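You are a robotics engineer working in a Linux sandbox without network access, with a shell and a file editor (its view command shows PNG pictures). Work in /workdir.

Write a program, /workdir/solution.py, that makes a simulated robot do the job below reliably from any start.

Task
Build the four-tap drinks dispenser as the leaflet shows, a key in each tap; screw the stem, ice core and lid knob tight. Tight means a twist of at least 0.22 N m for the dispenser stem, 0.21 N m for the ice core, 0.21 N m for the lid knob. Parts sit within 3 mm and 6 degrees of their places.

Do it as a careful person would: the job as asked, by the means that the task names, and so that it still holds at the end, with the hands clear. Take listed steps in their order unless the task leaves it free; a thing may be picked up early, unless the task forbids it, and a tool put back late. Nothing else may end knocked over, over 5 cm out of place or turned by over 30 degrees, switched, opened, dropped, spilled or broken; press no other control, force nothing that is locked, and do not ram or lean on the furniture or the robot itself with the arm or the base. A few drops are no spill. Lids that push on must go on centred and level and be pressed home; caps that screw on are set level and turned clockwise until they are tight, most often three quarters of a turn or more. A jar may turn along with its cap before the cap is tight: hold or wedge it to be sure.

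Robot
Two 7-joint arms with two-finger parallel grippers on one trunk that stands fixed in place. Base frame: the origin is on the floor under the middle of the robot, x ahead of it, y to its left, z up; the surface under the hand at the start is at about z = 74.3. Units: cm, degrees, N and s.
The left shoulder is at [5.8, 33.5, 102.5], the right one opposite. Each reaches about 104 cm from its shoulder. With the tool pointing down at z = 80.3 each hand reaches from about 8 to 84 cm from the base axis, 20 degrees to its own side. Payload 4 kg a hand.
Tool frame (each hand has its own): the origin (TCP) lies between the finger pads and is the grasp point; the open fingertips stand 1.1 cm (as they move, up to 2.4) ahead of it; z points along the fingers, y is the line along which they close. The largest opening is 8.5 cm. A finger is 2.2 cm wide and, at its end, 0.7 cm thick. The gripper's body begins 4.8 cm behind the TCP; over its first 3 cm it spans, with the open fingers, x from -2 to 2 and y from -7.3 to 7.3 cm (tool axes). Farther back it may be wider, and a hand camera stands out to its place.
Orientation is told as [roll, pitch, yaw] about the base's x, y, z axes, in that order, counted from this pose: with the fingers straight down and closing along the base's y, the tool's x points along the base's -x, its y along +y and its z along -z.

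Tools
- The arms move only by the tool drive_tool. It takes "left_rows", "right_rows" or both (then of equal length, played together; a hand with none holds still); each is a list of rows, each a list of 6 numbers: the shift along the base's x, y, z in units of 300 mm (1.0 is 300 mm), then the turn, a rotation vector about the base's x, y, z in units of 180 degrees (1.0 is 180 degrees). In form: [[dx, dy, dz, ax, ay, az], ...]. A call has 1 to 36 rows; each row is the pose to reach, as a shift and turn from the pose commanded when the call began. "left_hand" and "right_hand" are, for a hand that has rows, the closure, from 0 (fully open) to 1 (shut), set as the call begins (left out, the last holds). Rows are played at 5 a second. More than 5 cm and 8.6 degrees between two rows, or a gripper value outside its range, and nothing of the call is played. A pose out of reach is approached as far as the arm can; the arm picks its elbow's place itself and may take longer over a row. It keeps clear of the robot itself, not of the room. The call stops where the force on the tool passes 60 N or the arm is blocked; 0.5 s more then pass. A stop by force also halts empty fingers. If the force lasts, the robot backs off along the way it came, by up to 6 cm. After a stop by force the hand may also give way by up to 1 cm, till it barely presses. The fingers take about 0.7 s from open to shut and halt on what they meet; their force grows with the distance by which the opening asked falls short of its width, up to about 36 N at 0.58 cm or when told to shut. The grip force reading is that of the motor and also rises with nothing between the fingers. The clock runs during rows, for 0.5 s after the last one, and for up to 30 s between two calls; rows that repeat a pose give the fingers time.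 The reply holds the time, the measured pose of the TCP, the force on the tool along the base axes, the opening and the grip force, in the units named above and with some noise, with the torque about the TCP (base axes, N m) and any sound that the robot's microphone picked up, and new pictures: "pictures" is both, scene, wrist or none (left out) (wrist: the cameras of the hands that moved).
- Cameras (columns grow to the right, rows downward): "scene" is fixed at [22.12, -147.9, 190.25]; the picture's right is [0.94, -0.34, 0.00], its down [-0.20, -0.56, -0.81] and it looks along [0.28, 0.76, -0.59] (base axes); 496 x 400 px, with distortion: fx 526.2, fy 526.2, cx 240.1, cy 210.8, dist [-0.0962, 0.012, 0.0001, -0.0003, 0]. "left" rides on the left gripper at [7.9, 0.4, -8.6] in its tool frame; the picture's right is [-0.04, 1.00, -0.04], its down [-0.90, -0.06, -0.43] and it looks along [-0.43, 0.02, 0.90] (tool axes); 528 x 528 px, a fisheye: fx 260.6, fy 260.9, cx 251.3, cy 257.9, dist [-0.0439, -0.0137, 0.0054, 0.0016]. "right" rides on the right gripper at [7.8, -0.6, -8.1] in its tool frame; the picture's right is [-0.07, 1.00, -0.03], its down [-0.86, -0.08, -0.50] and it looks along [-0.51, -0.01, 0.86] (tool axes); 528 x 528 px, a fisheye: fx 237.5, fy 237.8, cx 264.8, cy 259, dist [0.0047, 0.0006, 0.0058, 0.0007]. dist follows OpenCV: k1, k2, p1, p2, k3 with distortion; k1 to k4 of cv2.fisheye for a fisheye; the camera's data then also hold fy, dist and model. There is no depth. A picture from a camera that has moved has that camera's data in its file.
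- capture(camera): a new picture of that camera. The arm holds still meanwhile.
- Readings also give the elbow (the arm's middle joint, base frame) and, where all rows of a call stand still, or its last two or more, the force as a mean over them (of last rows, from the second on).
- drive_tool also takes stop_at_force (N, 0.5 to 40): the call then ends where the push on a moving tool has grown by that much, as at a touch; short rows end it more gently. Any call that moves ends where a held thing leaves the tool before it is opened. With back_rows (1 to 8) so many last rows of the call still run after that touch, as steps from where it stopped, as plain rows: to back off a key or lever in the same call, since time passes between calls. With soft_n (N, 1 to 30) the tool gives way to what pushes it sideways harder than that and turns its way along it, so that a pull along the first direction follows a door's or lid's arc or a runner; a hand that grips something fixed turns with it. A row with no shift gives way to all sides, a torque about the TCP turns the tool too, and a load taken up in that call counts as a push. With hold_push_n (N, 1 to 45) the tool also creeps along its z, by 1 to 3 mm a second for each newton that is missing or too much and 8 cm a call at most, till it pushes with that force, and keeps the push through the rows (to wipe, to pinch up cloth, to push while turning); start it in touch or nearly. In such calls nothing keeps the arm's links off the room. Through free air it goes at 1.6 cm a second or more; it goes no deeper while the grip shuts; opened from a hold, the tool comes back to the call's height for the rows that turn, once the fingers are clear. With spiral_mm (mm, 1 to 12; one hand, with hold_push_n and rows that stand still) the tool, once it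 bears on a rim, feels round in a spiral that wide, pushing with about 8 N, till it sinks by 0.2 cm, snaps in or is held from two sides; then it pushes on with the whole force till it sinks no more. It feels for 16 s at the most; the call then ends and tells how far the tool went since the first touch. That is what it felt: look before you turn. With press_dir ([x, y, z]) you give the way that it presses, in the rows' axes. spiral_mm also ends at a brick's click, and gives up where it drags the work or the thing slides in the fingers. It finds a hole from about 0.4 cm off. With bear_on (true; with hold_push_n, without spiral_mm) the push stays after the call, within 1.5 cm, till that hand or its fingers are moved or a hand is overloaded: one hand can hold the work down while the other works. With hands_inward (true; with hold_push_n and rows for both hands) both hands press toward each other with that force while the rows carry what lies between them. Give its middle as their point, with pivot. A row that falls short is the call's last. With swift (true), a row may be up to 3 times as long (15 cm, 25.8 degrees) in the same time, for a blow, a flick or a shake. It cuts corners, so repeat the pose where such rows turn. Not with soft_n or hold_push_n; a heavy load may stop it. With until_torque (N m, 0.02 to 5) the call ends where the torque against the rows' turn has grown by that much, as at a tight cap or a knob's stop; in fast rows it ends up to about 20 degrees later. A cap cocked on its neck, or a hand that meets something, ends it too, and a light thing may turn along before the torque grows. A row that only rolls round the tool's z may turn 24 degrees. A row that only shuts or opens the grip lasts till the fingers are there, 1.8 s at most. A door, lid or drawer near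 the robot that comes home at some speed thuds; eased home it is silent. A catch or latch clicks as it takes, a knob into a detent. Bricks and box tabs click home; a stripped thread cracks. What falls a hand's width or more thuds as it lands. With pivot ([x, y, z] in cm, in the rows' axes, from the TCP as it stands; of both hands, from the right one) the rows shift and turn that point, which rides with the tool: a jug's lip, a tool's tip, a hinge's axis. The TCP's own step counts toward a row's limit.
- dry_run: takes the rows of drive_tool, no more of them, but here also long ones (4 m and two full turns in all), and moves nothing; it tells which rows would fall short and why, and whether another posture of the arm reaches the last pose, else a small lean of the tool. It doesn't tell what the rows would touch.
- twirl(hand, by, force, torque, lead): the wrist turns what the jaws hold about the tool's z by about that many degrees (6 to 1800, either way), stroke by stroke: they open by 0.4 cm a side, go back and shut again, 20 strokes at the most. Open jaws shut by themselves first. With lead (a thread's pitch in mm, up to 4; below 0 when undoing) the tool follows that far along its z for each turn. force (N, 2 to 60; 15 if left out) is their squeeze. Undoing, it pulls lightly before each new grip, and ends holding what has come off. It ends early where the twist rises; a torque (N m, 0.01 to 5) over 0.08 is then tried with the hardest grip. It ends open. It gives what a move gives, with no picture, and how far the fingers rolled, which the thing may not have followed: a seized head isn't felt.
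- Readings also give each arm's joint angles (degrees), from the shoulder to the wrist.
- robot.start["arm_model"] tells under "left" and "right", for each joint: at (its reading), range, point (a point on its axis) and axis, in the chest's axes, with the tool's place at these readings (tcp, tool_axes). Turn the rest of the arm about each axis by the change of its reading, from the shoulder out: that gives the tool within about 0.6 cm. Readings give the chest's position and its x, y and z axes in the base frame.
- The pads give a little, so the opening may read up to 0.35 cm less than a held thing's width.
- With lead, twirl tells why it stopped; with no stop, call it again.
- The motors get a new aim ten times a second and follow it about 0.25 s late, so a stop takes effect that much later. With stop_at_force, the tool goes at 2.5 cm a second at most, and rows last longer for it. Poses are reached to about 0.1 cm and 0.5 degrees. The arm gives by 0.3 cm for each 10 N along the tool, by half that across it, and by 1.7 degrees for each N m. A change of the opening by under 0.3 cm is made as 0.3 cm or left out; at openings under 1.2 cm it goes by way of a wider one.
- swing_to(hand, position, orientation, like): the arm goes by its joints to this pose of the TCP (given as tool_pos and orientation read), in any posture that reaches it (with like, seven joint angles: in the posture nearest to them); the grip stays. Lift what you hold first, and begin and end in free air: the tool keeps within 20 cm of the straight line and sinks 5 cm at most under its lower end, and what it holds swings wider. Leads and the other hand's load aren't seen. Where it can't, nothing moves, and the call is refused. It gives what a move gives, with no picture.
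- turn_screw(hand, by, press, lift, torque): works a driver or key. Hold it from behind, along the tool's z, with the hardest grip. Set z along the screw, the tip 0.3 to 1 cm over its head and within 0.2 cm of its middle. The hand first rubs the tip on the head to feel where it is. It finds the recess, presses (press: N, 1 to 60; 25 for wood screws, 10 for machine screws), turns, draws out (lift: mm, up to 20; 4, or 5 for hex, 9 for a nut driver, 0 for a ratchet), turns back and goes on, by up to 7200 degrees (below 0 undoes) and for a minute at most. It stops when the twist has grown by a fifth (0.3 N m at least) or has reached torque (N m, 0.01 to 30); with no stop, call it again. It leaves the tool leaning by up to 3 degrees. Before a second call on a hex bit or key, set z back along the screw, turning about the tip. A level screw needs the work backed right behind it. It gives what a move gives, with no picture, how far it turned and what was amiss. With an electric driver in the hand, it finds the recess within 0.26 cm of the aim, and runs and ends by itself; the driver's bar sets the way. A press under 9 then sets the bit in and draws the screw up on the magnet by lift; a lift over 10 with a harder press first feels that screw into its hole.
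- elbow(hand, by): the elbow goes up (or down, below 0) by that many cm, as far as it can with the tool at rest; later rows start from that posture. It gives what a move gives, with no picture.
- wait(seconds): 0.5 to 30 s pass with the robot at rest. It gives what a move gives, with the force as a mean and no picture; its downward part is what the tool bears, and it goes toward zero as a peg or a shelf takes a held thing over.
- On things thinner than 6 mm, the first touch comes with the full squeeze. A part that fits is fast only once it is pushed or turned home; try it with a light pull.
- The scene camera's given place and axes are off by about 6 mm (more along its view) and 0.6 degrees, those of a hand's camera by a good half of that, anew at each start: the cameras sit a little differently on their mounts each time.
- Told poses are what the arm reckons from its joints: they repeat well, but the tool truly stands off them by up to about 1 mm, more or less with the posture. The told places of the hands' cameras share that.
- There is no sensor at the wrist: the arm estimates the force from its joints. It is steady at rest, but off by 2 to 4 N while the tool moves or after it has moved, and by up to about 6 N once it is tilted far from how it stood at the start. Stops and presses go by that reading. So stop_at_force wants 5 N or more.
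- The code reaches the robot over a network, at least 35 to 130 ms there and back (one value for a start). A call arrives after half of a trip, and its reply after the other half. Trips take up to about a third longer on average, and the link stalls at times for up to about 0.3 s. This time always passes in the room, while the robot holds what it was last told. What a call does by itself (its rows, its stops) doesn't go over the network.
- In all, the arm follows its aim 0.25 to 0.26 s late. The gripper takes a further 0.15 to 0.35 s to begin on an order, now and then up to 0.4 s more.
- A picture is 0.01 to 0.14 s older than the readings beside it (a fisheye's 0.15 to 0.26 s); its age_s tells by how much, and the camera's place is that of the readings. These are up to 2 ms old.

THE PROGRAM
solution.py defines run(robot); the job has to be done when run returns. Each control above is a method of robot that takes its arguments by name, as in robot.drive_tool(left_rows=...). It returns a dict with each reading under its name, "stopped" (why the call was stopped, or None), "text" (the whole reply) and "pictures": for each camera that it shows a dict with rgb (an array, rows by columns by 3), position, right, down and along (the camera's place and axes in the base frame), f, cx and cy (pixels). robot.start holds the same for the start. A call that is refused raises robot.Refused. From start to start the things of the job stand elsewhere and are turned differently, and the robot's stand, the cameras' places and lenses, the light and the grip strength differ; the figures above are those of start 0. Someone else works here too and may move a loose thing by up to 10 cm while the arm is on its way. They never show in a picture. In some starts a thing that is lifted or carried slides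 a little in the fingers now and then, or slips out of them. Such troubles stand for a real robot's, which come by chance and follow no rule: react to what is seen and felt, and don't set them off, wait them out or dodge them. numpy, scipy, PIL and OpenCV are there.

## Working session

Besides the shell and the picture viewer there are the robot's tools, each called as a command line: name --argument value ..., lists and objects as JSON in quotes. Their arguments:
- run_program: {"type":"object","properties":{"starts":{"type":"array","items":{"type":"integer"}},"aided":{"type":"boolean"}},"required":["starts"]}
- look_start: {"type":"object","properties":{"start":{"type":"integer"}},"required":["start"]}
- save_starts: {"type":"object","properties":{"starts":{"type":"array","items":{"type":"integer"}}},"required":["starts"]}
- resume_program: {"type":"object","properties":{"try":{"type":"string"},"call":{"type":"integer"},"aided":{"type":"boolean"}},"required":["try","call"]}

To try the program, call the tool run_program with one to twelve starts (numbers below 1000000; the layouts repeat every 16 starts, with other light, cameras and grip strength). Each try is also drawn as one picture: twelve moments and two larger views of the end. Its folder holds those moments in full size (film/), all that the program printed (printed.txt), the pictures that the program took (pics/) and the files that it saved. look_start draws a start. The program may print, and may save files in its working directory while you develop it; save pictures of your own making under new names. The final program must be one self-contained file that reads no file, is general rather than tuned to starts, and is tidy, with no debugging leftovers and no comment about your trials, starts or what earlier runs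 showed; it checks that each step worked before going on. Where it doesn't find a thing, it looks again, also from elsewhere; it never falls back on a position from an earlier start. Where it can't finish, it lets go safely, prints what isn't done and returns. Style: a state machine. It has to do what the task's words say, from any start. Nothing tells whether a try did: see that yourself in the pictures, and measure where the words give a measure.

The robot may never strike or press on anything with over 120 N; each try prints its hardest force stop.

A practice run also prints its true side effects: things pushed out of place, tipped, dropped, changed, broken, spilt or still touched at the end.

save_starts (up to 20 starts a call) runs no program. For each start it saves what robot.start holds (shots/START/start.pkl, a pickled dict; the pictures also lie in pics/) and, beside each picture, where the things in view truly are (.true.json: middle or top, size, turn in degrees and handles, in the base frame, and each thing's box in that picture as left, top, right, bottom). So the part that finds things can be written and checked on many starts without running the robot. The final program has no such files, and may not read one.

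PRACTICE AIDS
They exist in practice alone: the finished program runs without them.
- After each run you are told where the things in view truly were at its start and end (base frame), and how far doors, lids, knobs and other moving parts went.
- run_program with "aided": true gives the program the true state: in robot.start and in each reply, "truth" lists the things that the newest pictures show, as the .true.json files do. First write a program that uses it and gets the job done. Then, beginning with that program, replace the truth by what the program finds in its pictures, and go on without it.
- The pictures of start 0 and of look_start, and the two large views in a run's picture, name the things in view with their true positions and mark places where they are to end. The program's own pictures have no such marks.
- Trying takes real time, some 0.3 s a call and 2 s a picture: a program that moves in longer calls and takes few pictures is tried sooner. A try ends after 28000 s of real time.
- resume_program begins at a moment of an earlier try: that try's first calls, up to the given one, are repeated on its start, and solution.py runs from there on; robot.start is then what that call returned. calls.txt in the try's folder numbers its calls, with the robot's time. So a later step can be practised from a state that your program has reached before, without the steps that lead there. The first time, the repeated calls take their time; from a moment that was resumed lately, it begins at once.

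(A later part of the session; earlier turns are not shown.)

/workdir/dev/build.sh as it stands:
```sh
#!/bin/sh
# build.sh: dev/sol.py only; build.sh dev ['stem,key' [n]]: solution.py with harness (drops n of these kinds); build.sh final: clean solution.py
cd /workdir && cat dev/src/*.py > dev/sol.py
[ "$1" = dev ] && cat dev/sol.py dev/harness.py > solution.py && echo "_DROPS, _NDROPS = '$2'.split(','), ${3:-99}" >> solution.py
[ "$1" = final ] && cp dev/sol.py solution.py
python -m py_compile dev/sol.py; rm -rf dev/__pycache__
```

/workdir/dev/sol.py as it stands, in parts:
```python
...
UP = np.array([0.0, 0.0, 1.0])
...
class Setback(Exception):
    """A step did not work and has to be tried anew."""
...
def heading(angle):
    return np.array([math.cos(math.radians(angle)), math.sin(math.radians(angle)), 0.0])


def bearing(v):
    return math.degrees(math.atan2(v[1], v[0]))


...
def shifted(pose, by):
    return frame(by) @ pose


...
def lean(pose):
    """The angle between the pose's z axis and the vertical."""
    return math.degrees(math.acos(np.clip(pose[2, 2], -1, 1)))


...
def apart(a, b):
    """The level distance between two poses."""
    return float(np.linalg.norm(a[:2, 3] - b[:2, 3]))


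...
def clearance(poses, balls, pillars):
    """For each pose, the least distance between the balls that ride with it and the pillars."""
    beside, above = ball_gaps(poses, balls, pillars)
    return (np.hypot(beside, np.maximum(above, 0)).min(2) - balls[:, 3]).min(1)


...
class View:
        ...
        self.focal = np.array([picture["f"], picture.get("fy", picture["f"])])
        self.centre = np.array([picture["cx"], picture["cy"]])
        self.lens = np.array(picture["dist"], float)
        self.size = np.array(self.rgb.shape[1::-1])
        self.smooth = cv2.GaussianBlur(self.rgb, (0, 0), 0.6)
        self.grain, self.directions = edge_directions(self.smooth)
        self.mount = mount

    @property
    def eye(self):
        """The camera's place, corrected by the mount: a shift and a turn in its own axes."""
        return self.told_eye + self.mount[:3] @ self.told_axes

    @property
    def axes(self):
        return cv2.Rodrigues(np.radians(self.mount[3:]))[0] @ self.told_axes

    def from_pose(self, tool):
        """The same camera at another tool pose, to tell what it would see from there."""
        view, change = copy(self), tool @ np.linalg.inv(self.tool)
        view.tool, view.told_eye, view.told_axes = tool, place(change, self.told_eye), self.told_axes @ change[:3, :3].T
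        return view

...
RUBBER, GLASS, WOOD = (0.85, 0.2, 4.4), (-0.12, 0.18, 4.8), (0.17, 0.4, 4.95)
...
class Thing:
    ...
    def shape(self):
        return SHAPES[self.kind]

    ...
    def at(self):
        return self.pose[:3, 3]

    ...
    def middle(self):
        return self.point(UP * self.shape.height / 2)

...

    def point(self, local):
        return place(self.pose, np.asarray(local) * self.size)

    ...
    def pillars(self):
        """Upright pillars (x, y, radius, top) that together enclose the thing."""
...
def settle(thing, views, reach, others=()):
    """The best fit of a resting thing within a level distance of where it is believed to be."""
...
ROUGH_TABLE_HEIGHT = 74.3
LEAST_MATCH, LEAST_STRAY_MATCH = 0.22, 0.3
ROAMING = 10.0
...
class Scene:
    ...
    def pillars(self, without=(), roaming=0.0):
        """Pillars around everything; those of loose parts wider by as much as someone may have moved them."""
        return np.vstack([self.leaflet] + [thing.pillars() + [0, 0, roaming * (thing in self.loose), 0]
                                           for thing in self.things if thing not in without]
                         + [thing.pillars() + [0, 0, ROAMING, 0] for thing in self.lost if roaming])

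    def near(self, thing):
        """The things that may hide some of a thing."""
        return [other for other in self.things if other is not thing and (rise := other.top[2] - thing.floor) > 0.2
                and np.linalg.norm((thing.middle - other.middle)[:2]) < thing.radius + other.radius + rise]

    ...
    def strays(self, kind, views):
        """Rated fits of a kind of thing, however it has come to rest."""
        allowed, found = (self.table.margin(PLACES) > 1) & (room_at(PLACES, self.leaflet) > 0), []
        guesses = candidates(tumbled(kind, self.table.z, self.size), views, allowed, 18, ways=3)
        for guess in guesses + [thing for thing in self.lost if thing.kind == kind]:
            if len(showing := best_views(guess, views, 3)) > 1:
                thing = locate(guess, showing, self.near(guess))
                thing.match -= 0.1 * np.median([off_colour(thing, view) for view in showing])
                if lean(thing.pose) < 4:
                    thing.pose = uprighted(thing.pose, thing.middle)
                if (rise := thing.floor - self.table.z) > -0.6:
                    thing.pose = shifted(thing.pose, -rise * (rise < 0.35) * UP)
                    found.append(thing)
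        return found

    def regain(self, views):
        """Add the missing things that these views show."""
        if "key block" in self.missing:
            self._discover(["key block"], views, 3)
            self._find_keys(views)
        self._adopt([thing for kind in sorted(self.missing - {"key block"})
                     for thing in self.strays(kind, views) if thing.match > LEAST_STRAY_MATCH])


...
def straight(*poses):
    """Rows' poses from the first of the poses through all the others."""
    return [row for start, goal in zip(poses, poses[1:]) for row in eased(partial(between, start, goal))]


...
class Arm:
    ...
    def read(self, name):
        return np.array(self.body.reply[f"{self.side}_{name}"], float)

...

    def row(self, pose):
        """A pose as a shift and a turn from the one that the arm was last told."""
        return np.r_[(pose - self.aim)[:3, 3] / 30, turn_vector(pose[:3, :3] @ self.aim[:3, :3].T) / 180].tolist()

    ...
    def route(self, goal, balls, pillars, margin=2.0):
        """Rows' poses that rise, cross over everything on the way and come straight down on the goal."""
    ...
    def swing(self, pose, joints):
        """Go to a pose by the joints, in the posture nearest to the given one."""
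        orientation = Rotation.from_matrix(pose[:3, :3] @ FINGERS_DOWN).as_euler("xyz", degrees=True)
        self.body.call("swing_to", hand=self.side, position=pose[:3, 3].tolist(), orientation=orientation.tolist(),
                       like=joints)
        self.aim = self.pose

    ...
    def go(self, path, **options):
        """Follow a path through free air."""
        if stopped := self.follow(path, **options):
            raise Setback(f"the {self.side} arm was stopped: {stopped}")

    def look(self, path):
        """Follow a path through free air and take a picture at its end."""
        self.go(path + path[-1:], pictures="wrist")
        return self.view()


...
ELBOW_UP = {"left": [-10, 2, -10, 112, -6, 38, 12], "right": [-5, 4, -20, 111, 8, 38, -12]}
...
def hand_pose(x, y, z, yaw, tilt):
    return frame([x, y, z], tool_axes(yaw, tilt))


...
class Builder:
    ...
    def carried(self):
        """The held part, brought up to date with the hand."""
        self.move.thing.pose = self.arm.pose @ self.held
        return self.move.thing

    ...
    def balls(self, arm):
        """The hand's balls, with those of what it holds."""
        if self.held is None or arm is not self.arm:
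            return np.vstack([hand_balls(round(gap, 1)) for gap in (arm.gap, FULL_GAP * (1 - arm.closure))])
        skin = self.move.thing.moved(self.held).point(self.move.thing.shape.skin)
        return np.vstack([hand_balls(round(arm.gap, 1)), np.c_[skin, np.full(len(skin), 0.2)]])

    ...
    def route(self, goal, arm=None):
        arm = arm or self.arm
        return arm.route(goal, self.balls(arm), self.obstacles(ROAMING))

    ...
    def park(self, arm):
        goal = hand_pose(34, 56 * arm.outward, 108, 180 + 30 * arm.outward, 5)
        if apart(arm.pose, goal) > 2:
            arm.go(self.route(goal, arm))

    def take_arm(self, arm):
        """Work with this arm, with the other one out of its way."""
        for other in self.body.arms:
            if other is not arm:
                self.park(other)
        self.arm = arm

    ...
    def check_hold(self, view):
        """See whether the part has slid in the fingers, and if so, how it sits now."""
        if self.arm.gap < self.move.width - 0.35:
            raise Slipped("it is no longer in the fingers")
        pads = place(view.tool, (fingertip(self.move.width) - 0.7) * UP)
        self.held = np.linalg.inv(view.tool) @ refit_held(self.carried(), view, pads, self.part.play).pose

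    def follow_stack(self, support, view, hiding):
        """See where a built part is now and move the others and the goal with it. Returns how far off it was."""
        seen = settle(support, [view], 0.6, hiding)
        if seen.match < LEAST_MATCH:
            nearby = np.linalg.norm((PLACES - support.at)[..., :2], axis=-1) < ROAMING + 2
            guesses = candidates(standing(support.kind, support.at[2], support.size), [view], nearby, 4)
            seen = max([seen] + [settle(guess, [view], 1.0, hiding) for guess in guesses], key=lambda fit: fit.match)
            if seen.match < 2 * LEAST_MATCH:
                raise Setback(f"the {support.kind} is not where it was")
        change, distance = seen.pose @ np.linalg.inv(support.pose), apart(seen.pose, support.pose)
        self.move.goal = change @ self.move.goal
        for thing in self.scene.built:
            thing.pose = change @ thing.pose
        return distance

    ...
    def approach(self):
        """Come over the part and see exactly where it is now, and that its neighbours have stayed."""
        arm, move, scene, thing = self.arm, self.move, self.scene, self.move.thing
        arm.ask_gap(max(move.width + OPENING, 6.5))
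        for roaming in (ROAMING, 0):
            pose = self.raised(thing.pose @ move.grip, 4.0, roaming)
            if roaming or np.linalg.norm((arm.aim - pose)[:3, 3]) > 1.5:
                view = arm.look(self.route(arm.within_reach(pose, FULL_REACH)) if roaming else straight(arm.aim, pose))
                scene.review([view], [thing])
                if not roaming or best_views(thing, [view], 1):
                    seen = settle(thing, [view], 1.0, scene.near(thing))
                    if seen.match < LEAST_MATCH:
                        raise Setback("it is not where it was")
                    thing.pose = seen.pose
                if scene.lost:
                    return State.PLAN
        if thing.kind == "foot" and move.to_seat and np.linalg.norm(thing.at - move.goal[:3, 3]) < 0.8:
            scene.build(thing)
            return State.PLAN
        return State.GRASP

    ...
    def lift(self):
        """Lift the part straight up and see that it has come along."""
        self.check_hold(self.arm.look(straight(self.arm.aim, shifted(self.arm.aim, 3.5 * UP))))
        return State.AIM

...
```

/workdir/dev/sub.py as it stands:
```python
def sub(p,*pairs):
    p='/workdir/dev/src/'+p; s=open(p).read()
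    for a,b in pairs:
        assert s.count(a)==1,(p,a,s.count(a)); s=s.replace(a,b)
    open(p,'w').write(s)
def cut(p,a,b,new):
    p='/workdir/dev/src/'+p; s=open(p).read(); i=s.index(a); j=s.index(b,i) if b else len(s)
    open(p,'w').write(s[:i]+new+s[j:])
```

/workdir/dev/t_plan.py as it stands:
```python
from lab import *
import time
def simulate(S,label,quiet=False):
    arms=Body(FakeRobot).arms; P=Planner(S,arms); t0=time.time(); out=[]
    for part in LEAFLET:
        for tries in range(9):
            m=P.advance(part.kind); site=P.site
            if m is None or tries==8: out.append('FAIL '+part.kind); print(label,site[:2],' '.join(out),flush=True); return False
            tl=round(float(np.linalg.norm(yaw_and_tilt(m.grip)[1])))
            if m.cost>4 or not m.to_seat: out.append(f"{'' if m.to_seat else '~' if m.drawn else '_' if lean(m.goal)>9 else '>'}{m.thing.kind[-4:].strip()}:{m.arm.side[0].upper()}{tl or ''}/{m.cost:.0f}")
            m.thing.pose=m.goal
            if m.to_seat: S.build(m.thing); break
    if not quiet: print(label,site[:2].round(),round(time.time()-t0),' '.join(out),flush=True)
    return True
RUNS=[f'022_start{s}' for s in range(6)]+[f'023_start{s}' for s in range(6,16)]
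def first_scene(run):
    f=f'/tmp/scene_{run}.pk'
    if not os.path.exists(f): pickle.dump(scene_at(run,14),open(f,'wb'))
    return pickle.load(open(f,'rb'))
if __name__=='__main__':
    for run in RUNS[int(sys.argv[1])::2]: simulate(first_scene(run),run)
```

```bash
cd /workdir/dev; python - <<'E'
from sub import *
sub('40_fit.py',('''    def point(self, local):''','''    @property
    def certain(self):
        """Whether it matches the pictures too well to be something else."""
        return self.match > (0.3 if self.shape.tint == GLASS else 0.42)

    def point(self, local):'''))
sub('50_find.py',('LEAST_MATCH, LEAST_STRAY_MATCH = 0.22, 0.3','LEAST_MATCH = 0.22'),
('''                if lean(thing.pose) < 4:
                    thing.pose = uprighted''','''                if lean(thing.pose) < (4 if thing.at[2] < self.table.z + 0.35 else 1.5):
                    thing.pose = uprighted'''),
('if thing.match > LEAST_STRAY_MATCH])','if thing.certain])'))
sub('60_arms.py',('''    def row(self, pose):''','''    @property
    def twisted(self):
        """Whether the shoulder has wound itself toward the end of its range."""
        yaw, pitch = self.read("joint angles")[:2]
        return abs(yaw) > (110 if pitch > 12 else 50)

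    def row(self, pose):'''))
sub('80_machine.py',('''        goal = hand_pose(34, 56 * arm.outward, 108, 180 + 30 * arm.outward, 5)
        if apart(arm.pose, goal) > 2:
            arm.go(self.route(goal, arm))
''','''        goal = hand_pose(38, 65 * arm.outward, 108, 180 + 40 * arm.outward, 5)
        if apart(arm.pose, goal) > 2:
            arm.go(self.route(goal, arm))
        if arm.twisted:
            arm.swing(goal, ELBOW_UP[arm.side])
'''),('''            if other is not arm:
                self.park(other)''','''            if other is not arm or arm.twisted:
                self.park(other)'''),
('''                    seen = settle(thing, [view], 1.0, scene.near(thing))
                    if seen.match < LEAST_MATCH:
                        raise Setback("it is not where it was")
''','''                    seen = settle(thing, [view], 1.0, scene.near(thing))
                    if not seen.certain and thing.kind != "key":
                        seen = settle(thing, [view], 3.0, scene.near(thing))
                    if not seen.certain and seen.match < LEAST_MATCH + 0.1 * apart(seen.pose, thing.pose):
                        raise Setback("it is not where it was")
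'''),
('''            if seen.match < 2 * LEAST_MATCH:''','''            if not seen.certain:'''),
('''        """Lift the part straight up and see that it has come along."""
        self.check_hold(self.arm.look(straight(self.arm.aim, shifted(self.arm.aim, 3.5 * UP))))
''','''        """Lift the part, take it from under what hangs over it, and see that it has come along."""
        arm, built = self.arm, self.scene.built
        roof = [thing.pillars() for thing in built if thing.floor > self.carried().middle[2] + 1]
        out = up = shifted(arm.aim, 3.5 * UP)
        while roof and clearance(out[None], self.balls(arm), np.vstack(roof))[0] < (0.1 if out is up else 2.2):
            out = shifted(out, heading(bearing(self.carried().middle - built[0].at)))
        self.check_hold(arm.look(straight(arm.aim, up, out)))
'''))
E
./build.sh; grep -n "LEAST_STRAY" *.py | grep -v sol.py; sed -n 1,60p lab.py | cut -c1-200
```

```text
import sys,pickle,glob,os; sys.path.insert(0,'/workdir/dev')
from sol import *
import sol
np.set_printoptions(precision=2,suppress=True,linewidth=200)
def shots(run): return pickle.load(open(f'/workdir/runs/{run}/shots.pkl','rb'))
def view(s,mount=np.zeros(6)):
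    if 'picture' in s: return View(s['picture'],s['side'],s['tool'],s['gap'],mount)
    h=s['cam']; r=s['read']
    return View(s,h,frame(r[h+'_tool_pos'],Rotation.from_euler('xyz',r[h+'_orientation'],degrees=True).as_matrix()@FINGERS_DOWN),r[h+'_finger_gap'],mount)
def show(ims,n,name='m'):
    ims=[np.clip(i,0,255).astype(np.uint8) for i in ims]; ims=[i if i.ndim==3 else np.dstack([i]*3) for i in ims]
    h=max(i.shape[0] for i in ims); w=max(i.shape[1] for i in ims)
    ims=[cv2.copyMakeBorder(i,0,h-i.shape[0],0,w-i.shape[1],0) for i in ims]
    while len(ims)%n: ims.append(np.zeros_like(ims[0]))
    cv2.imwrite(f'/workdir/pics/{name}.png',np.vstack([np.hstack(ims[i:i+n]) for i in range(0,len(ims),n)])[...,::-1])
NAMES={'dispenser foot':'foot','drip pan':'drip pan','drip grid':'drip grid','tap ring':'tap ring','tap key':'key','rubber seal':'seal','glass globe':'globe','strainer ring':'strainer','dispenser lid'
from truth import truth
def true_size(s):
    T={t['name']:t for t in truth(s)}; T0={t['name']:t for t in truth(0)}
    f=lambda T:sum(T[n]['size'][0] for n in('drip pan','drip grid','tap ring','dispenser foot','dispenser lid','glass globe'))+T['ice core']['size'][2]+T['dispenser stem']['size'][2]
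    return f(T)/f(T0)
def true_things(tr,size):
    return [Thing(NAMES[t['name']],frame([*t['centre'][:2],t['foot_top_z'][0]],turn(UP*t['yaw'])),size) for t in tr if t['name'] in NAMES]
def overlay(v,things,px=440,others=(),pad=14):
    P=np.vstack([v.project(t.point(t.shape.skin)) for t in things[:1]]); lo=P.min(0)-pad; hi=P.max(0)+pad; w=(hi-lo).max(); lo=(lo+hi)/2-w/2; k=px/w
    im=cv2.warpAffine(v.rgb,np.array([[k,0,-lo[0]*k],[0,k,-lo[1]*k]]),(px,px),flags=cv2.INTER_CUBIC); im=np.clip(im,0,255).astype(np.uint8)
    for t,col in zip(things,[(255,0,255),(0,255,255),(255,0,0)]*9):
        for p in v.project(t.edges(v,[o for o in others if o is not t])[0]): cv2.circle(im,tuple(np.round((p-lo)*k*8).astype(int)),8,col,-1,cv2.LINE_AA,3)
    return im
def pk(run):
    out=[]; 
    with open(glob.glob(f'/workdir/runs/{run}/shots.pk')[0],'rb') as f:
        while True:
            try: out.append(pickle.load(f))
            except EOFError: return out
_shots=shots
def shots(run): return _shots(run) if os.path.exists(f'/workdir/runs/{run}/shots.pkl') else [s for s in pk(run) if s['state']=='survey']
def pv(s): return view(s,s['mount'])
def mine(s):
    t=[Thing(k,p,s['size']) for k,p,w,m in s['things'] if m]
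    if t and s['held'] is not None: t[0].pose=s['tool']@s['held']
    return t
class FakeRobot:
    start=pickle.load(open('/workdir/shots/0/start.pkl','rb'))
def scene_at(run,n):
    """the scene as believed at picture n of a run"""
    P=pk(run); s=P[n]; S=Scene.__new__(Scene); S.size=s['size']; S.lost=[]
    S.loose,S.built,S.fixtures=([Thing(k,p,s['size']) for k,p,w,m in s['things'] if w==c] for c in 'lbf')
    first=next(x for x in P if x['things']); T=[Thing(k,p,s['size']) for k,p,w,m in first['things']]
    S.table=Table([view(x,next(y['mount'] for y in P[::-1] if y['side']==x['side'])) for x in P if x['state']=='survey'],T[0]); S.table.z=s['z']; S.leaflet=S.table.leaflet(T)
    return S
```

```bash
cd /workdir/dev; python - <<'E'
from sub import *
sub('80_machine.py',('< (0.1 if out is up else 2.2):','< 0.15:'))
E
./build.sh; ls -d /workdir/runs/*_* | wc -l; grep -h "^!!.*slipped out" /workdir/runs/*/log.txt | sed -E 's/:.*//' | sort | uniq -c | sort -rn; echo; for d in /workdir/runs/*/; do n=$(grep -c "left the tool" $d/log.txt 2>/dev/null); [ "$n" -gt 0 ] 2>/dev/null && echo -n "$(basename $d | sed s/start//):$n "; done
```

```text
67
      3 !! lift drip pan
      3 !! aim strainer
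      2 !! aim tap ring
      1 !! recover stem
      1 !! lower foot
      1 !! lower drip pan
      1 !! lift seal
      1 !! lift foot
      1 !! grasp lid
      1 !! find stem
      1 !! aim stem
      1 !! aim seal
      1 !! aim lid
      1 !! aim foot
      1 !! aim drip pan

014_6:1 019_2:1 019_3:2 021_0:1 022_0:1 022_3:1 022_5:1 023_15:1 023_9:2 025_15:2 025_8:1 026_1:1 026_3:2 026_6:1 026_8:2 
```

```bash
cd /workdir/dev; ./build.sh dev; tail -1 ../solution.py; python t_plan.py 0 2>&1 | tail -3 | cut -c1-200; df -h /workdir | tail -1
```

```text
_DROPS, _NDROPS = ''.split(','), 99
023_start10 [ 64. -17.] 2 
023_start12 [ 58. -53.] 2 >iner:R/1 >lobe:L38/2
023_start14 [ 64. -15.] 2 
/dev/vda        252G  6.2G   75G   8% /
```

run_program --starts '[16,17,18,19,20,21,22,23,24,25,29,31]' --aided true

```text
start 16: the program ran to its end; ended at 834 s after 280 calls; force stops 0; side effects: none; picture: runs/027_start16/film.png
truly, at the start (base frame, cm): dispenser foot middle [71.3, -7.8, 77.0], turned -114.0 degrees; drip pan middle [75.3, -27.5, 75.1], turned -90.0 degrees; drip grid middle [73.2, 10.8, 75.4], turned -111.0 degrees; tap ring middle [68.2, 26.7, 76.1], turned -47.0 degrees; tap key middle [55.8, -26.0, 76.5], turned -32.0 degrees; tap key middle [56.0, -30.2, 76.5], turned -13.0 degrees; tap key middle [56.1, -34.5, 76.5], turned -8.0 degrees; tap key middle [56.2, -38.8, 76.5], turned -117.0 degrees; rubber seal middle [58.3, -7.2, 75.7], turned 108.0 degrees; glass globe middle [85.3, 32.3, 78.3], turned -62.0 degrees; strainer ring middle [67.7, -49.6, 75.1], turned -69.0 degrees; dispenser lid middle [80.6, -48.7, 76.2], turned -85.0 degrees; dispenser stem middle [55.2, 10.4, 80.1], turned -95.0 degrees; ice core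 middle [62.8, -38.5, 80.3], turned -95.0 degrees; lid knob middle [61.7, -29.6, 75.8], turned -93.0 degrees; seal rest middle [58.3, -7.2, 74.9], turned -85.0 degrees
truly, at the end (base frame, cm): dispenser foot middle [57.0, -62.0, 77.0], turned -146.0 degrees; drip pan middle [57.1, -62.1, 76.6], turned -122.0 degrees; drip grid middle [57.1, -62.0, 77.2], turned -150.0 degrees; tap ring middle [56.9, -62.0, 85.7], turned -140.0 degrees; tap key middle [51.8, -66.4, 87.6], turned -51.0 degrees; tap key middle [52.5, -56.8, 87.6], turned 41.0 degrees; tap key middle [61.4, -67.3, 87.6], turned -142.0 degrees; glass globe middle [57.0, -62.0, 92.0], turned -171.0 degrees; strainer ring middle [57.0, -62.0, 89.2], turned -90.0 degrees; dispenser lid middle [57.1, -62.1, 97.4], turned -99.0 degrees; dispenser stem middle [57.0, -62.0, 84.1], turned -15.0 degrees; ice core middle [57.0, -62.0, 94.4], turned -15.0 degrees; lid knob middle [57.0, -62.0, 100.8], turned 136.0 degrees
The dispenser is built.

start 17: the program crashed; ended at 413 s after 137 calls; force stops 0; side effects: none; picture: runs/027_start17/film.png
truly, at the start (base frame, cm): dispenser foot middle [67.6, -15.4, 77.2], turned -114.0 degrees; drip pan middle [80.2, 8.5, 75.1], turned -107.0 degrees; drip grid middle [77.3, -29.6, 75.5], turned -92.0 degrees; tap ring middle [63.2, 21.5, 76.2], turned -39.0 degrees; tap key middle [55.8, -26.4, 76.6], turned -33.0 degrees; tap key middle [56.5, -30.7, 76.6], turned -75.0 degrees; tap key middle [57.3, -35.1, 76.6], turned -147.0 degrees; tap key middle [58.1, -39.5, 76.6], turned 35.0 degrees; rubber seal middle [53.6, -0.9, 75.7], turned -86.0 degrees; glass globe middle [88.5, 25.6, 78.6], turned -67.0 degrees; strainer ring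 middle [60.9, -54.1, 75.1], turned -74.0 degrees; dispenser lid middle [77.5, -51.6, 76.3], turned -92.0 degrees; dispenser stem middle [64.3, 5.0, 80.3], turned -93.0 degrees; ice core middle [67.2, -41.3, 80.5], turned -65.0 degrees; lid knob middle [63.6, -29.4, 75.9], turned -88.0 degrees; seal rest middle [54.1, -0.7, 74.9], turned -91.0 degrees
truly, at the end (base frame, cm): drip pan middle [60.9, -13.0, 76.7], turned -125.0 degrees; drip grid middle [61.0, -12.9, 77.4], turned -79.0 degrees; tap ring middle [61.0, -12.9, 86.2], turned 4.0 degrees; tap key middle [61.6, -20.0, 88.2], turned 1.0 degrees; tap key middle [53.8, -13.5, 88.2], turned -86.0 degrees; tap key middle [57.3, -35.1, 76.6], turned -147.0 degrees; tap key middle [58.1, -39.5, 76.6], turned 35.0 degrees; rubber seal middle [53.6, -0.9, 75.7], turned -86.0 degrees; glass globe middle [88.5, 25.6, 78.6], turned -67.0 degrees; strainer ring middle [60.9, -54.1, 75.1], turned -74.0 degrees; dispenser lid middle [77.5, -51.6, 76.3], turned -92.0 degrees; dispenser stem middle [60.9, -12.9, 84.6], turned 45.0 degrees; ice core middle [67.2, -41.3, 80.5], turned -65.0 degrees; lid knob middle [63.6, -29.4, 75.9], turned -88.0 degrees; key block middle [56.9, -32.9, 75.2], turned -80.0 degrees
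Traceback (most recent call last):
  File "solution.py", line 2010, in run
    Builder(robot).run()
    ~~~~~~~~~~~~~~~~~~^^
  File "solution.py", line 1649, in run
    state = getattr(self, state.name.lower())()
  File "solution.py", line 2067, in g
    try: r = f(self)
             ~^^^^^^
  File "solution.py", line 1815, in plan
    move = self.planner.advance(step.kind)
  File "solution.py", line 1579, in advance
    return self.next_key()
           ~~~~~~~~~~~~~^^
  File "solution.py", line 1563, in next_key
    moves = self.key_moves()
  File "solution.py", line 1445, in key_moves
    return min(sharings, key=lambda sharing: sum(move.cost for move in sharing))
ValueError: min() iterable argument is empty

start 18: the program ran to its end; ended at 825 s after 293 calls; force stops 0; side effects: none; picture: runs/027_start18/film.png
truly, at the start (base frame, cm): dispenser foot middle [70.6, -26.4, 76.7], turned -80.0 degrees; drip pan middle [83.8, -6.2, 74.8], turned -98.0 degrees; drip grid middle [70.2, -45.9, 75.1], turned -101.0 degrees; tap ring middle [72.3, 6.8, 75.8], turned -49.0 degrees; tap key middle [53.8, -40.1, 76.2], turned 64.0 degrees; tap key middle [53.0, -44.2, 76.2], turned 19.0 degrees; tap key middle [52.2, -48.3, 76.2], turned -17.0 degrees; tap key middle [51.4, -52.4, 76.2], turned -10.0 degrees; rubber seal middle [54.9, -15.7, 75.3], turned 103.0 degrees; glass globe middle [86.3, 10.3, 78.0], turned -87.0 degrees; strainer ring middle [57.9, -65.6, 74.8], turned -94.0 degrees; dispenser lid middle [72.0, -67.2, 75.8], turned -126.0 degrees; dispenser stem middle [68.1, -11.0, 79.7], turned -121.0 degrees; ice core middle [57.1, -48.7, 79.9], turned -76.0 degrees; lid knob middle [50.8, -32.0, 75.5], turned -114.0 degrees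; key block middle [52.6, -46.2, 74.9], turned -101.0 degrees
truly, at the end (base frame, cm): drip pan middle [66.2, -27.1, 76.3], turned -115.0 degrees; drip grid middle [66.2, -27.1, 76.9], turned -93.0 degrees; tap ring middle [66.1, -27.1, 85.2], turned -116.0 degrees; tap key middle [72.1, -30.0, 87.1], turned 70.0 degrees; tap key middle [60.1, -24.1, 87.1], turned 70.0 degrees; tap key middle [63.1, -33.1, 87.1], turned -7.0 degrees; rubber seal middle [66.1, -27.1, 87.2], turned 79.0 degrees; glass globe middle [66.1, -27.1, 91.4], turned -112.0 degrees; strainer ring middle [66.2, -27.1, 88.7], turned -59.0 degrees; dispenser lid middle [66.2, -27.1, 96.7], turned -99.0 degrees; dispenser stem middle [66.2, -27.1, 83.7], turned -121.0 degrees; ice core middle [66.2, -27.1, 93.8], turned -91.0 degrees; lid knob middle [66.2, -27.1, 100.0], turned -85.0 degrees; key block middle [52.6, -46.2, 74.9], turned -101.0 degrees
The dispenser is built.

start 19: the program ran to its end; ended at 1093 s after 414 calls; force stops 0; side effects: none; picture: runs/027_start19/film.png
truly, at the start (base frame, cm): dispenser foot middle [72.2, -22.4, 76.4], turned -59.0 degrees; drip pan middle [85.5, -1.6, 74.5], turned -67.0 degrees; drip grid middle [76.8, -42.6, 74.9], turned -104.0 degrees; tap ring middle [66.3, 19.2, 75.5], turned -74.0 degrees; tap key middle [56.3, -37.2, 75.9], turned 65.0 degrees; tap key middle [55.7, -41.3, 75.9], turned -26.0 degrees; tap key middle [55.2, -45.5, 75.9], turned 173.0 degrees; tap key middle [54.6, -49.6, 75.9], turned 24.0 degrees; rubber seal middle [60.6, -3.7, 75.0], turned 52.0 degrees; glass globe middle [91.6, 18.7, 77.7], turned -140.0 degrees; strainer ring middle [57.8, -57.5, 74.5], turned -86.0 degrees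; dispenser lid middle [74.6, -61.4, 75.6], turned -102.0 degrees; dispenser stem middle [68.9, -4.8, 79.4], turned -139.0 degrees; ice core middle [63.9, -47.6, 79.6], turned -120.0 degrees; lid knob middle [63.2, -40.1, 75.3], turned -104.0 degrees; key block middle [55.4, -43.4, 74.6], turned -98.0 degrees
truly, at the end (base frame, cm): drip pan middle [65.7, -19.3, 76.0], turned -143.0 degrees; drip grid middle [65.7, -19.3, 76.6], turned -152.0 degrees; tap ring middle [65.7, -19.3, 84.9], turned -168.0 degrees; tap key middle [67.2, -25.8, 86.7], turned 22.0 degrees; tap key middle [72.3, -17.8, 86.7], turned -97.0 degrees; tap key middle [59.2, -20.7, 86.7], turned 119.0 degrees; tap key middle [64.4, -12.8, 86.7], turned 30.0 degrees; rubber seal middle [65.7, -19.3, 86.9], turned -48.0 degrees; glass globe middle [65.7, -19.3, 91.0], turned 101.0 degrees; strainer ring middle [65.8, -19.3, 88.3], turned -125.0 degrees; dispenser lid middle [65.7, -19.3, 96.5], turned -148.0 degrees; dispenser stem middle [65.7, -19.3, 83.4], turned 117.0 degrees; ice core middle [65.7, -19.3, 93.4], turned 127.0 degrees; lid knob middle [65.7, -19.3, 99.8], turned 22.0 degrees; key block middle [55.4, -43.4, 74.6], turned -98.0 degrees
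Not done: knob

start 20: the program ran to its end; ended at 783 s after 268 calls; force stops 0; side effects: none; picture: runs/027_start20/film.png
truly, at the start (base frame, cm): dispenser foot middle [74.2, -16.2, 77.3], turned -76.0 degrees; drip pan middle [87.4, 4.6, 75.3], turned -88.0 degrees; drip grid middle [66.7, 21.2, 75.7], turned -94.0 degrees; tap ring middle [74.4, -32.5, 76.4], turned -57.0 degrees; tap key middle [53.9, -22.1, 76.8], turned 174.0 degrees; tap key middle [54.4, -26.5, 76.8], turned -87.0 degrees; tap key middle [54.9, -30.9, 76.8], turned 76.0 degrees; tap key middle [55.5, -35.3, 76.8], turned -109.0 degrees; rubber seal middle [55.8, -0.1, 75.8], turned 50.0 degrees; glass globe middle [90.6, 26.2, 78.7], turned -91.0 degrees; strainer ring middle [63.1, -48.1, 75.3], turned -85.0 degrees; dispenser lid middle [77.9, -47.6, 76.4], turned -72.0 degrees; dispenser stem middle [63.7, -0.4, 80.5], turned -100.0 degrees; ice core middle [63.4, -37.9, 80.7], turned -94.0 degrees; lid knob middle [61.1, -25.4, 76.1], turned -43.0 degrees; key block middle [54.7, -28.7, 75.4], turned -83.0 degrees
truly, at the end (base frame, cm): dispenser foot middle [54.1, -61.7, 77.3], turned -137.0 degrees; drip pan middle [54.2, -61.7, 76.9], turned -103.0 degrees; drip grid middle [54.1, -61.8, 77.6], turned -136.0 degrees; tap ring middle [54.1, -61.7, 86.4], turned -74.0 degrees; tap key middle [50.6, -56.6, 78.3], turned -24.0 degrees; tap key middle [60.9, -59.8, 88.3], turned 103.0 degrees; tap key middle [56.0, -68.6, 88.3], turned 5.0 degrees; tap key middle [52.1, -54.9, 88.3], turned -153.0 degrees; glass globe middle [54.2, -61.7, 92.9], turned 173.0 degrees; strainer ring middle [54.1, -61.7, 90.0], turned -99.0 degrees; dispenser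 lid middle [54.1, -61.6, 98.5], turned -84.0 degrees; dispenser stem middle [54.1, -61.7, 84.7], turned 135.0 degrees; ice core middle [54.1, -61.7, 95.4], turned 128.0 degrees; lid knob middle [54.1, -61.7, 102.0], turned 73.0 degrees
The dispenser is built.

start 21: the program ran to its end; ended at 810 s after 290 calls; force stops 0; side effects: none; picture: runs/027_start21/film.png
truly, at the start (base frame, cm): dispenser foot middle [75.6, -14.2, 76.5], turned -90.0 degrees; drip pan middle [80.4, 3.4, 74.5], turned -102.0 degrees; drip grid middle [72.1, -35.5, 74.9], turned -71.0 degrees; tap ring middle [67.3, 15.4, 75.5], turned -67.0 degrees; tap key middle [50.9, -30.7, 75.9], turned -79.0 degrees; tap key middle [50.6, -35.0, 75.9], turned -1.0 degrees; tap key middle [50.3, -39.3, 75.9], turned -157.0 degrees; tap key middle [49.9, -43.6, 75.9], turned 95.0 degrees; rubber seal middle [62.2, -16.0, 75.1], turned -69.0 degrees; glass globe middle [91.3, 17.2, 77.8], turned -89.0 degrees; strainer ring middle [49.6, -55.0, 74.5], turned -142.0 degrees; dispenser lid middle [74.7, -53.9, 75.6], turned -84.0 degrees; dispenser stem middle [58.5, 4.8, 79.5], turned -122.0 degrees; ice core middle [58.4, -41.3, 79.7], turned -91.0 degrees; lid knob middle [58.0, -22.1, 75.2], turned -94.0 degrees; key block middle [50.4, -37.1, 74.6], turned -94.0 degrees
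truly, at the end (base frame, cm): drip pan middle [58.0, -2.9, 76.0], turned -130.0 degrees; drip grid middle [58.2, -3.0, 76.7], turned -45.0 degrees; tap ring middle [58.1, -3.0, 85.2], turned -98.0 degrees; tap key middle [64.9, -4.0, 87.2], turned -98.0 degrees; tap key middle [57.2, -9.8, 87.2], turned -10.0 degrees; tap key middle [51.3, -2.1, 87.2], turned -98.0 degrees; rubber seal middle [58.1, -3.0, 87.3], turned -66.0 degrees; glass globe middle [58.1, -3.0, 91.6], turned -142.0 degrees; strainer ring middle [58.0, -3.0, 88.8], turned -87.0 degrees; dispenser lid middle [58.2, -3.0, 97.0], turned -40.0 degrees; dispenser stem middle [58.1, -3.0, 83.7], turned -141.0 degrees; ice core middle [58.1, -3.0, 94.0], turned -118.0 degrees; lid knob middle [58.1, -3.0, 100.4], turned -10.0 degrees
The dispenser is built.

start 22: the program ran to its end; ended at 784 s after 265 calls; force stops 0; side effects: none; picture: runs/027_start22/film.png
truly, at the start (base frame, cm): dispenser foot middle [66.3, -27.9, 76.8], turned -64.0 degrees; drip pan middle [84.1, -6.8, 74.9], turned -109.0 degrees; drip grid middle [69.3, -48.7, 75.2], turned -86.0 degrees; tap ring middle [71.7, 9.2, 75.9], turned -48.0 degrees; tap key middle [54.0, -34.9, 76.3], turned -80.0 degrees; tap key middle [53.1, -39.0, 76.3], turned -136.0 degrees; tap key middle [52.1, -43.1, 76.3], turned -77.0 degrees; tap key middle [51.2, -47.3, 76.3], turned -49.0 degrees; rubber seal middle [69.6, -15.0, 75.5], turned -106.0 degrees; glass globe middle [90.9, 9.0, 78.1], turned -75.0 degrees; strainer ring middle [56.6, -59.4, 74.9], turned -81.0 degrees; dispenser lid middle [69.3, -64.1, 75.9], turned -85.0 degrees; dispenser stem middle [65.7, -4.3, 79.8], turned -109.0 degrees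; ice core middle [57.8, -49.1, 80.0], turned -106.0 degrees; lid knob middle [59.4, -44.6, 75.6], turned -134.0 degrees; key block middle [52.6, -41.1, 75.0], turned -103.0 degrees
truly, at the end (base frame, cm): drip pan middle [66.3, -28.0, 76.4], turned -110.0 degrees; drip grid middle [66.3, -27.9, 77.0], turned -61.0 degrees; tap ring middle [66.4, -28.0, 85.3], turned -83.0 degrees; tap key middle [59.7, -28.8, 87.2], turned -85.0 degrees; tap key middle [67.2, -34.7, 87.2], turned -174.0 degrees; tap key middle [73.0, -27.2, 87.2], turned -83.0 degrees; tap key middle [65.5, -21.3, 87.2], turned 8.0 degrees; rubber seal middle [66.4, -28.0, 87.4], turned -128.0 degrees; glass globe middle [66.4, -27.9, 91.6], turned -115.0 degrees; strainer ring middle [66.4, -28.0, 88.8], turned -56.0 degrees; dispenser lid middle [66.4, -27.9, 96.8], turned -54.0 degrees; dispenser stem middle [66.4, -27.9, 83.8], turned 73.0 degrees; ice core middle [66.4, -27.9, 93.9], turned 57.0 degrees; lid knob middle [66.4, -27.9, 100.1], turned -65.0 degrees; key block middle [52.6, -41.1, 75.0], turned -103.0 degrees
The dispenser is built.

start 23: the program ran to its end; ended at 1035 s after 364 calls; force stops 0; side effects: none; picture: runs/027_start23/film.png
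truly, at the start (base frame, cm): dispenser foot middle [70.7, -12.2, 77.5], turned -86.0 degrees; drip pan middle [76.2, 5.4, 75.6], turned -79.0 degrees; drip grid middle [65.4, 23.0, 76.0], turned -98.0 degrees; tap ring middle [76.9, -29.8, 76.6], turned -59.0 degrees; tap key middle [57.3, -20.9, 77.0], turned 100.0 degrees; tap key middle [58.0, -25.1, 77.0], turned 107.0 degrees; tap key middle [58.7, -29.3, 77.0], turned -14.0 degrees; tap key middle [59.5, -33.6, 77.0], turned -63.0 degrees; rubber seal middle [58.1, -2.6, 76.1], turned 59.0 degrees; glass globe middle [84.8, 27.5, 78.9], turned -74.0 degrees; strainer ring middle [54.9, -44.5, 75.6], turned -58.0 degrees; dispenser lid middle [78.2, -46.4, 76.7], turned -92.0 degrees; dispenser stem middle [62.6, 9.7, 80.6], turned -94.0 degrees; ice core middle [65.2, -37.2, 80.8], turned -125.0 degrees; lid knob middle [65.9, -24.0, 76.3], turned -88.0 degrees; key block middle [58.4, -27.2, 75.7], turned -80.0 degrees
truly, at the end (base frame, cm): dispenser foot middle [57.9, -60.9, 77.5], turned -138.0 degrees; drip pan middle [57.9, -60.8, 77.1], turned -142.0 degrees; drip grid middle [57.9, -60.9, 77.8], turned -146.0 degrees; tap ring middle [58.0, -60.9, 86.2], turned -101.0 degrees; tap key middle [52.4, -64.1, 78.7], turned -58.0 degrees; tap key middle [51.3, -59.6, 88.1], turned -167.0 degrees; tap key middle [65.0, -49.8, 75.6], turned -160.0 degrees; glass globe middle [58.0, -60.8, 92.5], turned -174.0 degrees; strainer ring middle [58.0, -60.9, 89.7], turned -77.0 degrees; dispenser lid middle [58.0, -60.8, 97.9], turned -109.0 degrees; dispenser stem middle [57.9, -60.9, 84.7], turned 120.0 degrees; ice core middle [57.9, -60.9, 94.9], turned 71.0 degrees; lid knob middle [57.9, -60.9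, 101.3], turned -18.0 degrees
The dispenser is built.

start 24: the program ran to its end; ended at 846 s after 276 calls; force stops 0; side effects: none; picture: runs/027_start24/film.png
truly, at the start (base frame, cm): dispenser foot middle [67.3, 0.7, 76.0], turned -98.0 degrees; drip pan middle [89.7, 20.7, 74.0], turned -83.0 degrees; drip grid middle [85.1, -16.3, 74.4], turned -54.0 degrees; tap ring middle [87.5, -34.6, 75.1], turned -16.0 degrees; tap key middle [60.5, -10.9, 75.5], turned -159.0 degrees; tap key middle [61.2, -15.2, 75.5], turned -59.0 degrees; tap key middle [61.9, -19.6, 75.5], turned 23.0 degrees; tap key middle [62.6, -23.9, 75.5], turned -173.0 degrees; rubber seal middle [54.9, 14.7, 74.6], turned 91.0 degrees; glass globe middle [75.0, 43.8, 77.4], turned -77.0 degrees; strainer ring middle [73.6, -38.6, 74.0], turned -77.0 degrees; dispenser lid middle [58.1, 33.9, 75.1], turned -52.0 degrees; dispenser stem middle [59.5, 22.3, 79.2], turned -86.0 degrees; ice core middle [69.2, -23.6, 79.3], turned -96.0 degrees; lid knob middle [67.6, -11.3, 74.8], turned -75.0 degrees; key block middle [61.6, -17.4, 74.1], turned -81.0 degrees
truly, at the end (base frame, cm): drip pan middle [57.1, 2.4, 75.6], turned -145.0 degrees; drip grid middle [57.2, 2.4, 76.3], turned -17.0 degrees; tap ring middle [57.2, 2.4, 85.0], turned 17.0 degrees; tap key middle [50.6, 0.3, 86.9], turned -68.0 degrees; tap key middle [64.0, 4.5, 86.9], turned -84.0 degrees; tap key middle [59.4, -4.3, 86.9], turned 20.0 degrees; tap key middle [55.1, 9.1, 86.9], turned -166.0 degrees; glass globe middle [57.2, 2.4, 91.5], turned -139.0 degrees; strainer ring middle [57.2, 2.3, 88.6], turned -44.0 degrees; dispenser lid middle [57.2, 2.3, 97.3], turned -99.0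 degrees; dispenser stem middle [57.2, 2.4, 83.4], turned 118.0 degrees; ice core middle [57.2, 2.4, 93.9], turned 107.0 degrees; lid knob middle [57.2, 2.4, 100.8], turned -148.0 degrees
The dispenser is built.

start 25: the program ran to its end; ended at 961 s after 361 calls; force stops 0; side effects: none; picture: runs/027_start25/film.png
truly, at the start (base frame, cm): dispenser foot middle [74.4, -22.0, 77.3], turned -91.0 degrees; drip pan middle [82.2, 2.7, 75.2], turned -69.0 degrees; drip grid middle [71.3, -60.8, 75.6], turned -101.0 degrees; tap ring middle [67.9, 13.9, 76.3], turned -52.0 degrees; tap key middle [51.1, -31.7, 76.7], turned 82.0 degrees; tap key middle [50.2, -36.1, 76.7], turned 3.0 degrees; tap key middle [49.2, -40.5, 76.7], turned -153.0 degrees; tap key middle [48.3, -44.8, 76.7], turned 175.0 degrees; rubber seal middle [60.2, -15.6, 75.8], turned 65.0 degrees; glass globe middle [84.9, 23.0, 78.7], turned -84.0 degrees; strainer ring middle [55.7, -57.4, 75.2], turned -145.0 degrees; dispenser lid middle [68.8, -40.9, 76.4], turned -108.0 degrees; dispenser stem middle [65.3, -1.1, 80.4], turned -108.0 degrees; ice core middle [55.1, -48.7, 80.6], turned -94.0 degrees; lid knob middle [50.7, -26.0, 76.0], turned -57.0 degrees; key block middle [49.7, -38.3, 75.3], turned -102.0 degrees
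truly, at the end (base frame, cm): drip pan middle [65.2, -29.0, 76.8], turned -101.0 degrees; drip grid middle [65.1, -29.0, 77.5], turned 10.0 degrees; tap ring middle [65.2, -29.1, 86.3], turned -96.0 degrees; tap key middle [72.2, -29.9, 88.3], turned 83.0 degrees; tap key middle [64.4, -36.1, 88.3], turned -8.0 degrees; tap key middle [58.1, -28.3, 88.3], turned -97.0 degrees; tap key middle [65.9, -22.0, 88.3], turned 175.0 degrees; rubber seal middle [65.2, -29.1, 88.4], turned 42.0 degrees; glass globe middle [65.1, -29.0, 92.9], turned -122.0 degrees; strainer ring middle [65.2, -28.9, 90.0], turned -122.0 degrees; dispenser lid middle [65.2, -29.0, 98.7], turned -101.0 degrees; dispenser stem middle [65.1, -29.0, 84.7], turned 100.0 degrees; ice core middle [65.1, -29.0, 95.3], turned 116.0 degrees; lid knob middle [65.1, -29.0, 102.3], turned 15.0 degrees; key block middle [49.7, -38.5, 75.3], turned -102.0 degrees
The dispenser is built.

start 29: the program ran to its end; ended at 851 s after 280 calls; force stops 0; side effects: none; picture: runs/027_start29/film.png
truly, at the start (base frame, cm): dispenser foot middle [65.3, -27.9, 75.9], turned -84.0 degrees; drip pan middle [80.5, -10.5, 73.8], turned -96.0 degrees; drip grid middle [70.8, -52.1, 74.2], turned -93.0 degrees; tap ring middle [67.1, 7.6, 74.9], turned -39.0 degrees; tap key middle [47.5, -33.3, 75.3], turned 179.0 degrees; tap key middle [47.1, -37.7, 75.3], turned -150.0 degrees; tap key middle [46.7, -42.2, 75.3], turned -115.0 degrees; tap key middle [46.2, -46.7, 75.3], turned -157.0 degrees; rubber seal middle [54.4, -21.0, 74.5], turned 86.0 degrees; glass globe middle [89.7, 6.8, 77.3], turned -107.0 degrees; strainer ring middle [47.2, -57.8, 73.8], turned -92.0 degrees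; dispenser lid middle [69.0, -69.4, 75.0], turned -115.0 degrees; dispenser stem middle [60.0, -7.9, 79.1], turned -104.0 degrees; ice core middle [53.0, -49.1, 79.3], turned -102.0 degrees; lid knob middle [56.6, -44.4, 74.6], turned -80.0 degrees; key block middle [46.9, -40.0, 73.9], turned -95.0 degrees
truly, at the end (base frame, cm): drip pan middle [65.2, -31.1, 75.4], turned -67.0 degrees; drip grid middle [65.2, -31.0, 76.1], turned -76.0 degrees; tap ring middle [65.2, -31.1, 85.0], turned -35.0 degrees; tap key middle [61.1, -36.9, 87.0], turned 144.0 degrees; tap key middle [69.3, -25.3, 87.0], turned 148.0 degrees; tap key middle [71.0, -35.2, 87.0], turned -126.0 degrees; tap key middle [59.3, -27.0, 87.0], turned -125.0 degrees; rubber seal middle [65.1, -30.9, 87.1], turned 66.0 degrees; glass globe middle [65.1, -31.0, 91.6], turned -156.0 degrees; strainer ring middle [65.2, -31.0, 88.7], turned -57.0 degrees; dispenser lid middle [65.1, -31.0, 97.2], turned -99.0 degrees; dispenser stem middle [65.1, -31.0, 83.4], turned 126.0 degrees; ice core middle [65.1, -31.0, 94.1], turned 127.0 degrees; lid knob middle [65.1, -31.0, 100.8], turned 113.0 degrees; key block middle [46.9, -40.0, 73.9], turned -95.0 degrees
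The dispenser is built.

start 31: the program ran to its end; ended at 900 s after 317 calls; force stops 0; side effects: none; picture: runs/027_start31/film.png
truly, at the start (base frame, cm): dispenser foot middle [64.4, -30.3, 76.7], turned -118.0 degrees; drip pan middle [75.1, -7.9, 74.8], turned -101.0 degrees; drip grid middle [67.4, -50.3, 75.2], turned -111.0 degrees; tap ring middle [66.3, 7.5, 75.8], turned -68.0 degrees; tap key middle [46.7, -39.5, 76.2], turned 32.0 degrees; tap key middle [45.9, -43.6, 76.2], turned -111.0 degrees; tap key middle [45.2, -47.7, 76.2], turned 3.0 degrees; tap key middle [44.5, -51.8, 76.2], turned -22.0 degrees; rubber seal middle [56.6, -14.7, 75.4], turned 68.0 degrees; glass globe middle [85.3, 9.9, 78.0], turned -73.0 degrees; strainer ring middle [49.8, -62.5, 74.8], turned -134.0 degrees; dispenser lid middle [64.2, -67.3, 75.9], turned -115.0 degrees; dispenser stem middle [56.6, -5.1, 79.7], turned -117.0 degrees; ice core middle [51.4, -53.4, 79.9], turned -110.0 degrees; lid knob middle [59.1, -41.0, 75.6], turned -83.0 degrees; key block middle [45.6, -45.6, 74.9], turned -100.0 degrees
truly, at the end (base frame, cm): drip pan middle [65.3, -28.9, 76.3], turned -117.0 degrees; drip grid middle [65.3, -29.0, 76.9], turned -93.0 degrees; tap ring middle [65.2, -29.0, 85.2], turned -113.0 degrees; tap key middle [59.1, -26.5, 87.0], turned 68.0 degrees; tap key middle [71.4, -31.6, 87.0], turned -115.0 degrees; tap key middle [62.7, -35.1, 87.0], turned -21.0 degrees; tap key middle [67.8, -22.8, 87.0], turned -20.0 degrees; rubber seal middle [65.2, -29.0, 87.2], turned 43.0 degrees; glass globe middle [65.2, -29.1, 91.3], turned -110.0 degrees; strainer ring middle [65.3, -29.0, 88.6], turned -95.0 degrees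; dispenser lid middle [65.2, -29.0, 96.5], turned -94.0 degrees; dispenser stem middle [65.2, -29.0, 83.6], turned -60.0 degrees; ice core middle [65.2, -29.0, 93.6], turned -50.0 degrees; lid knob middle [65.2, -29.0, 99.8], turned 172.0 degrees; key block middle [45.6, -45.6, 74.9], turned -100.0 degrees
The dispenser is built.
```

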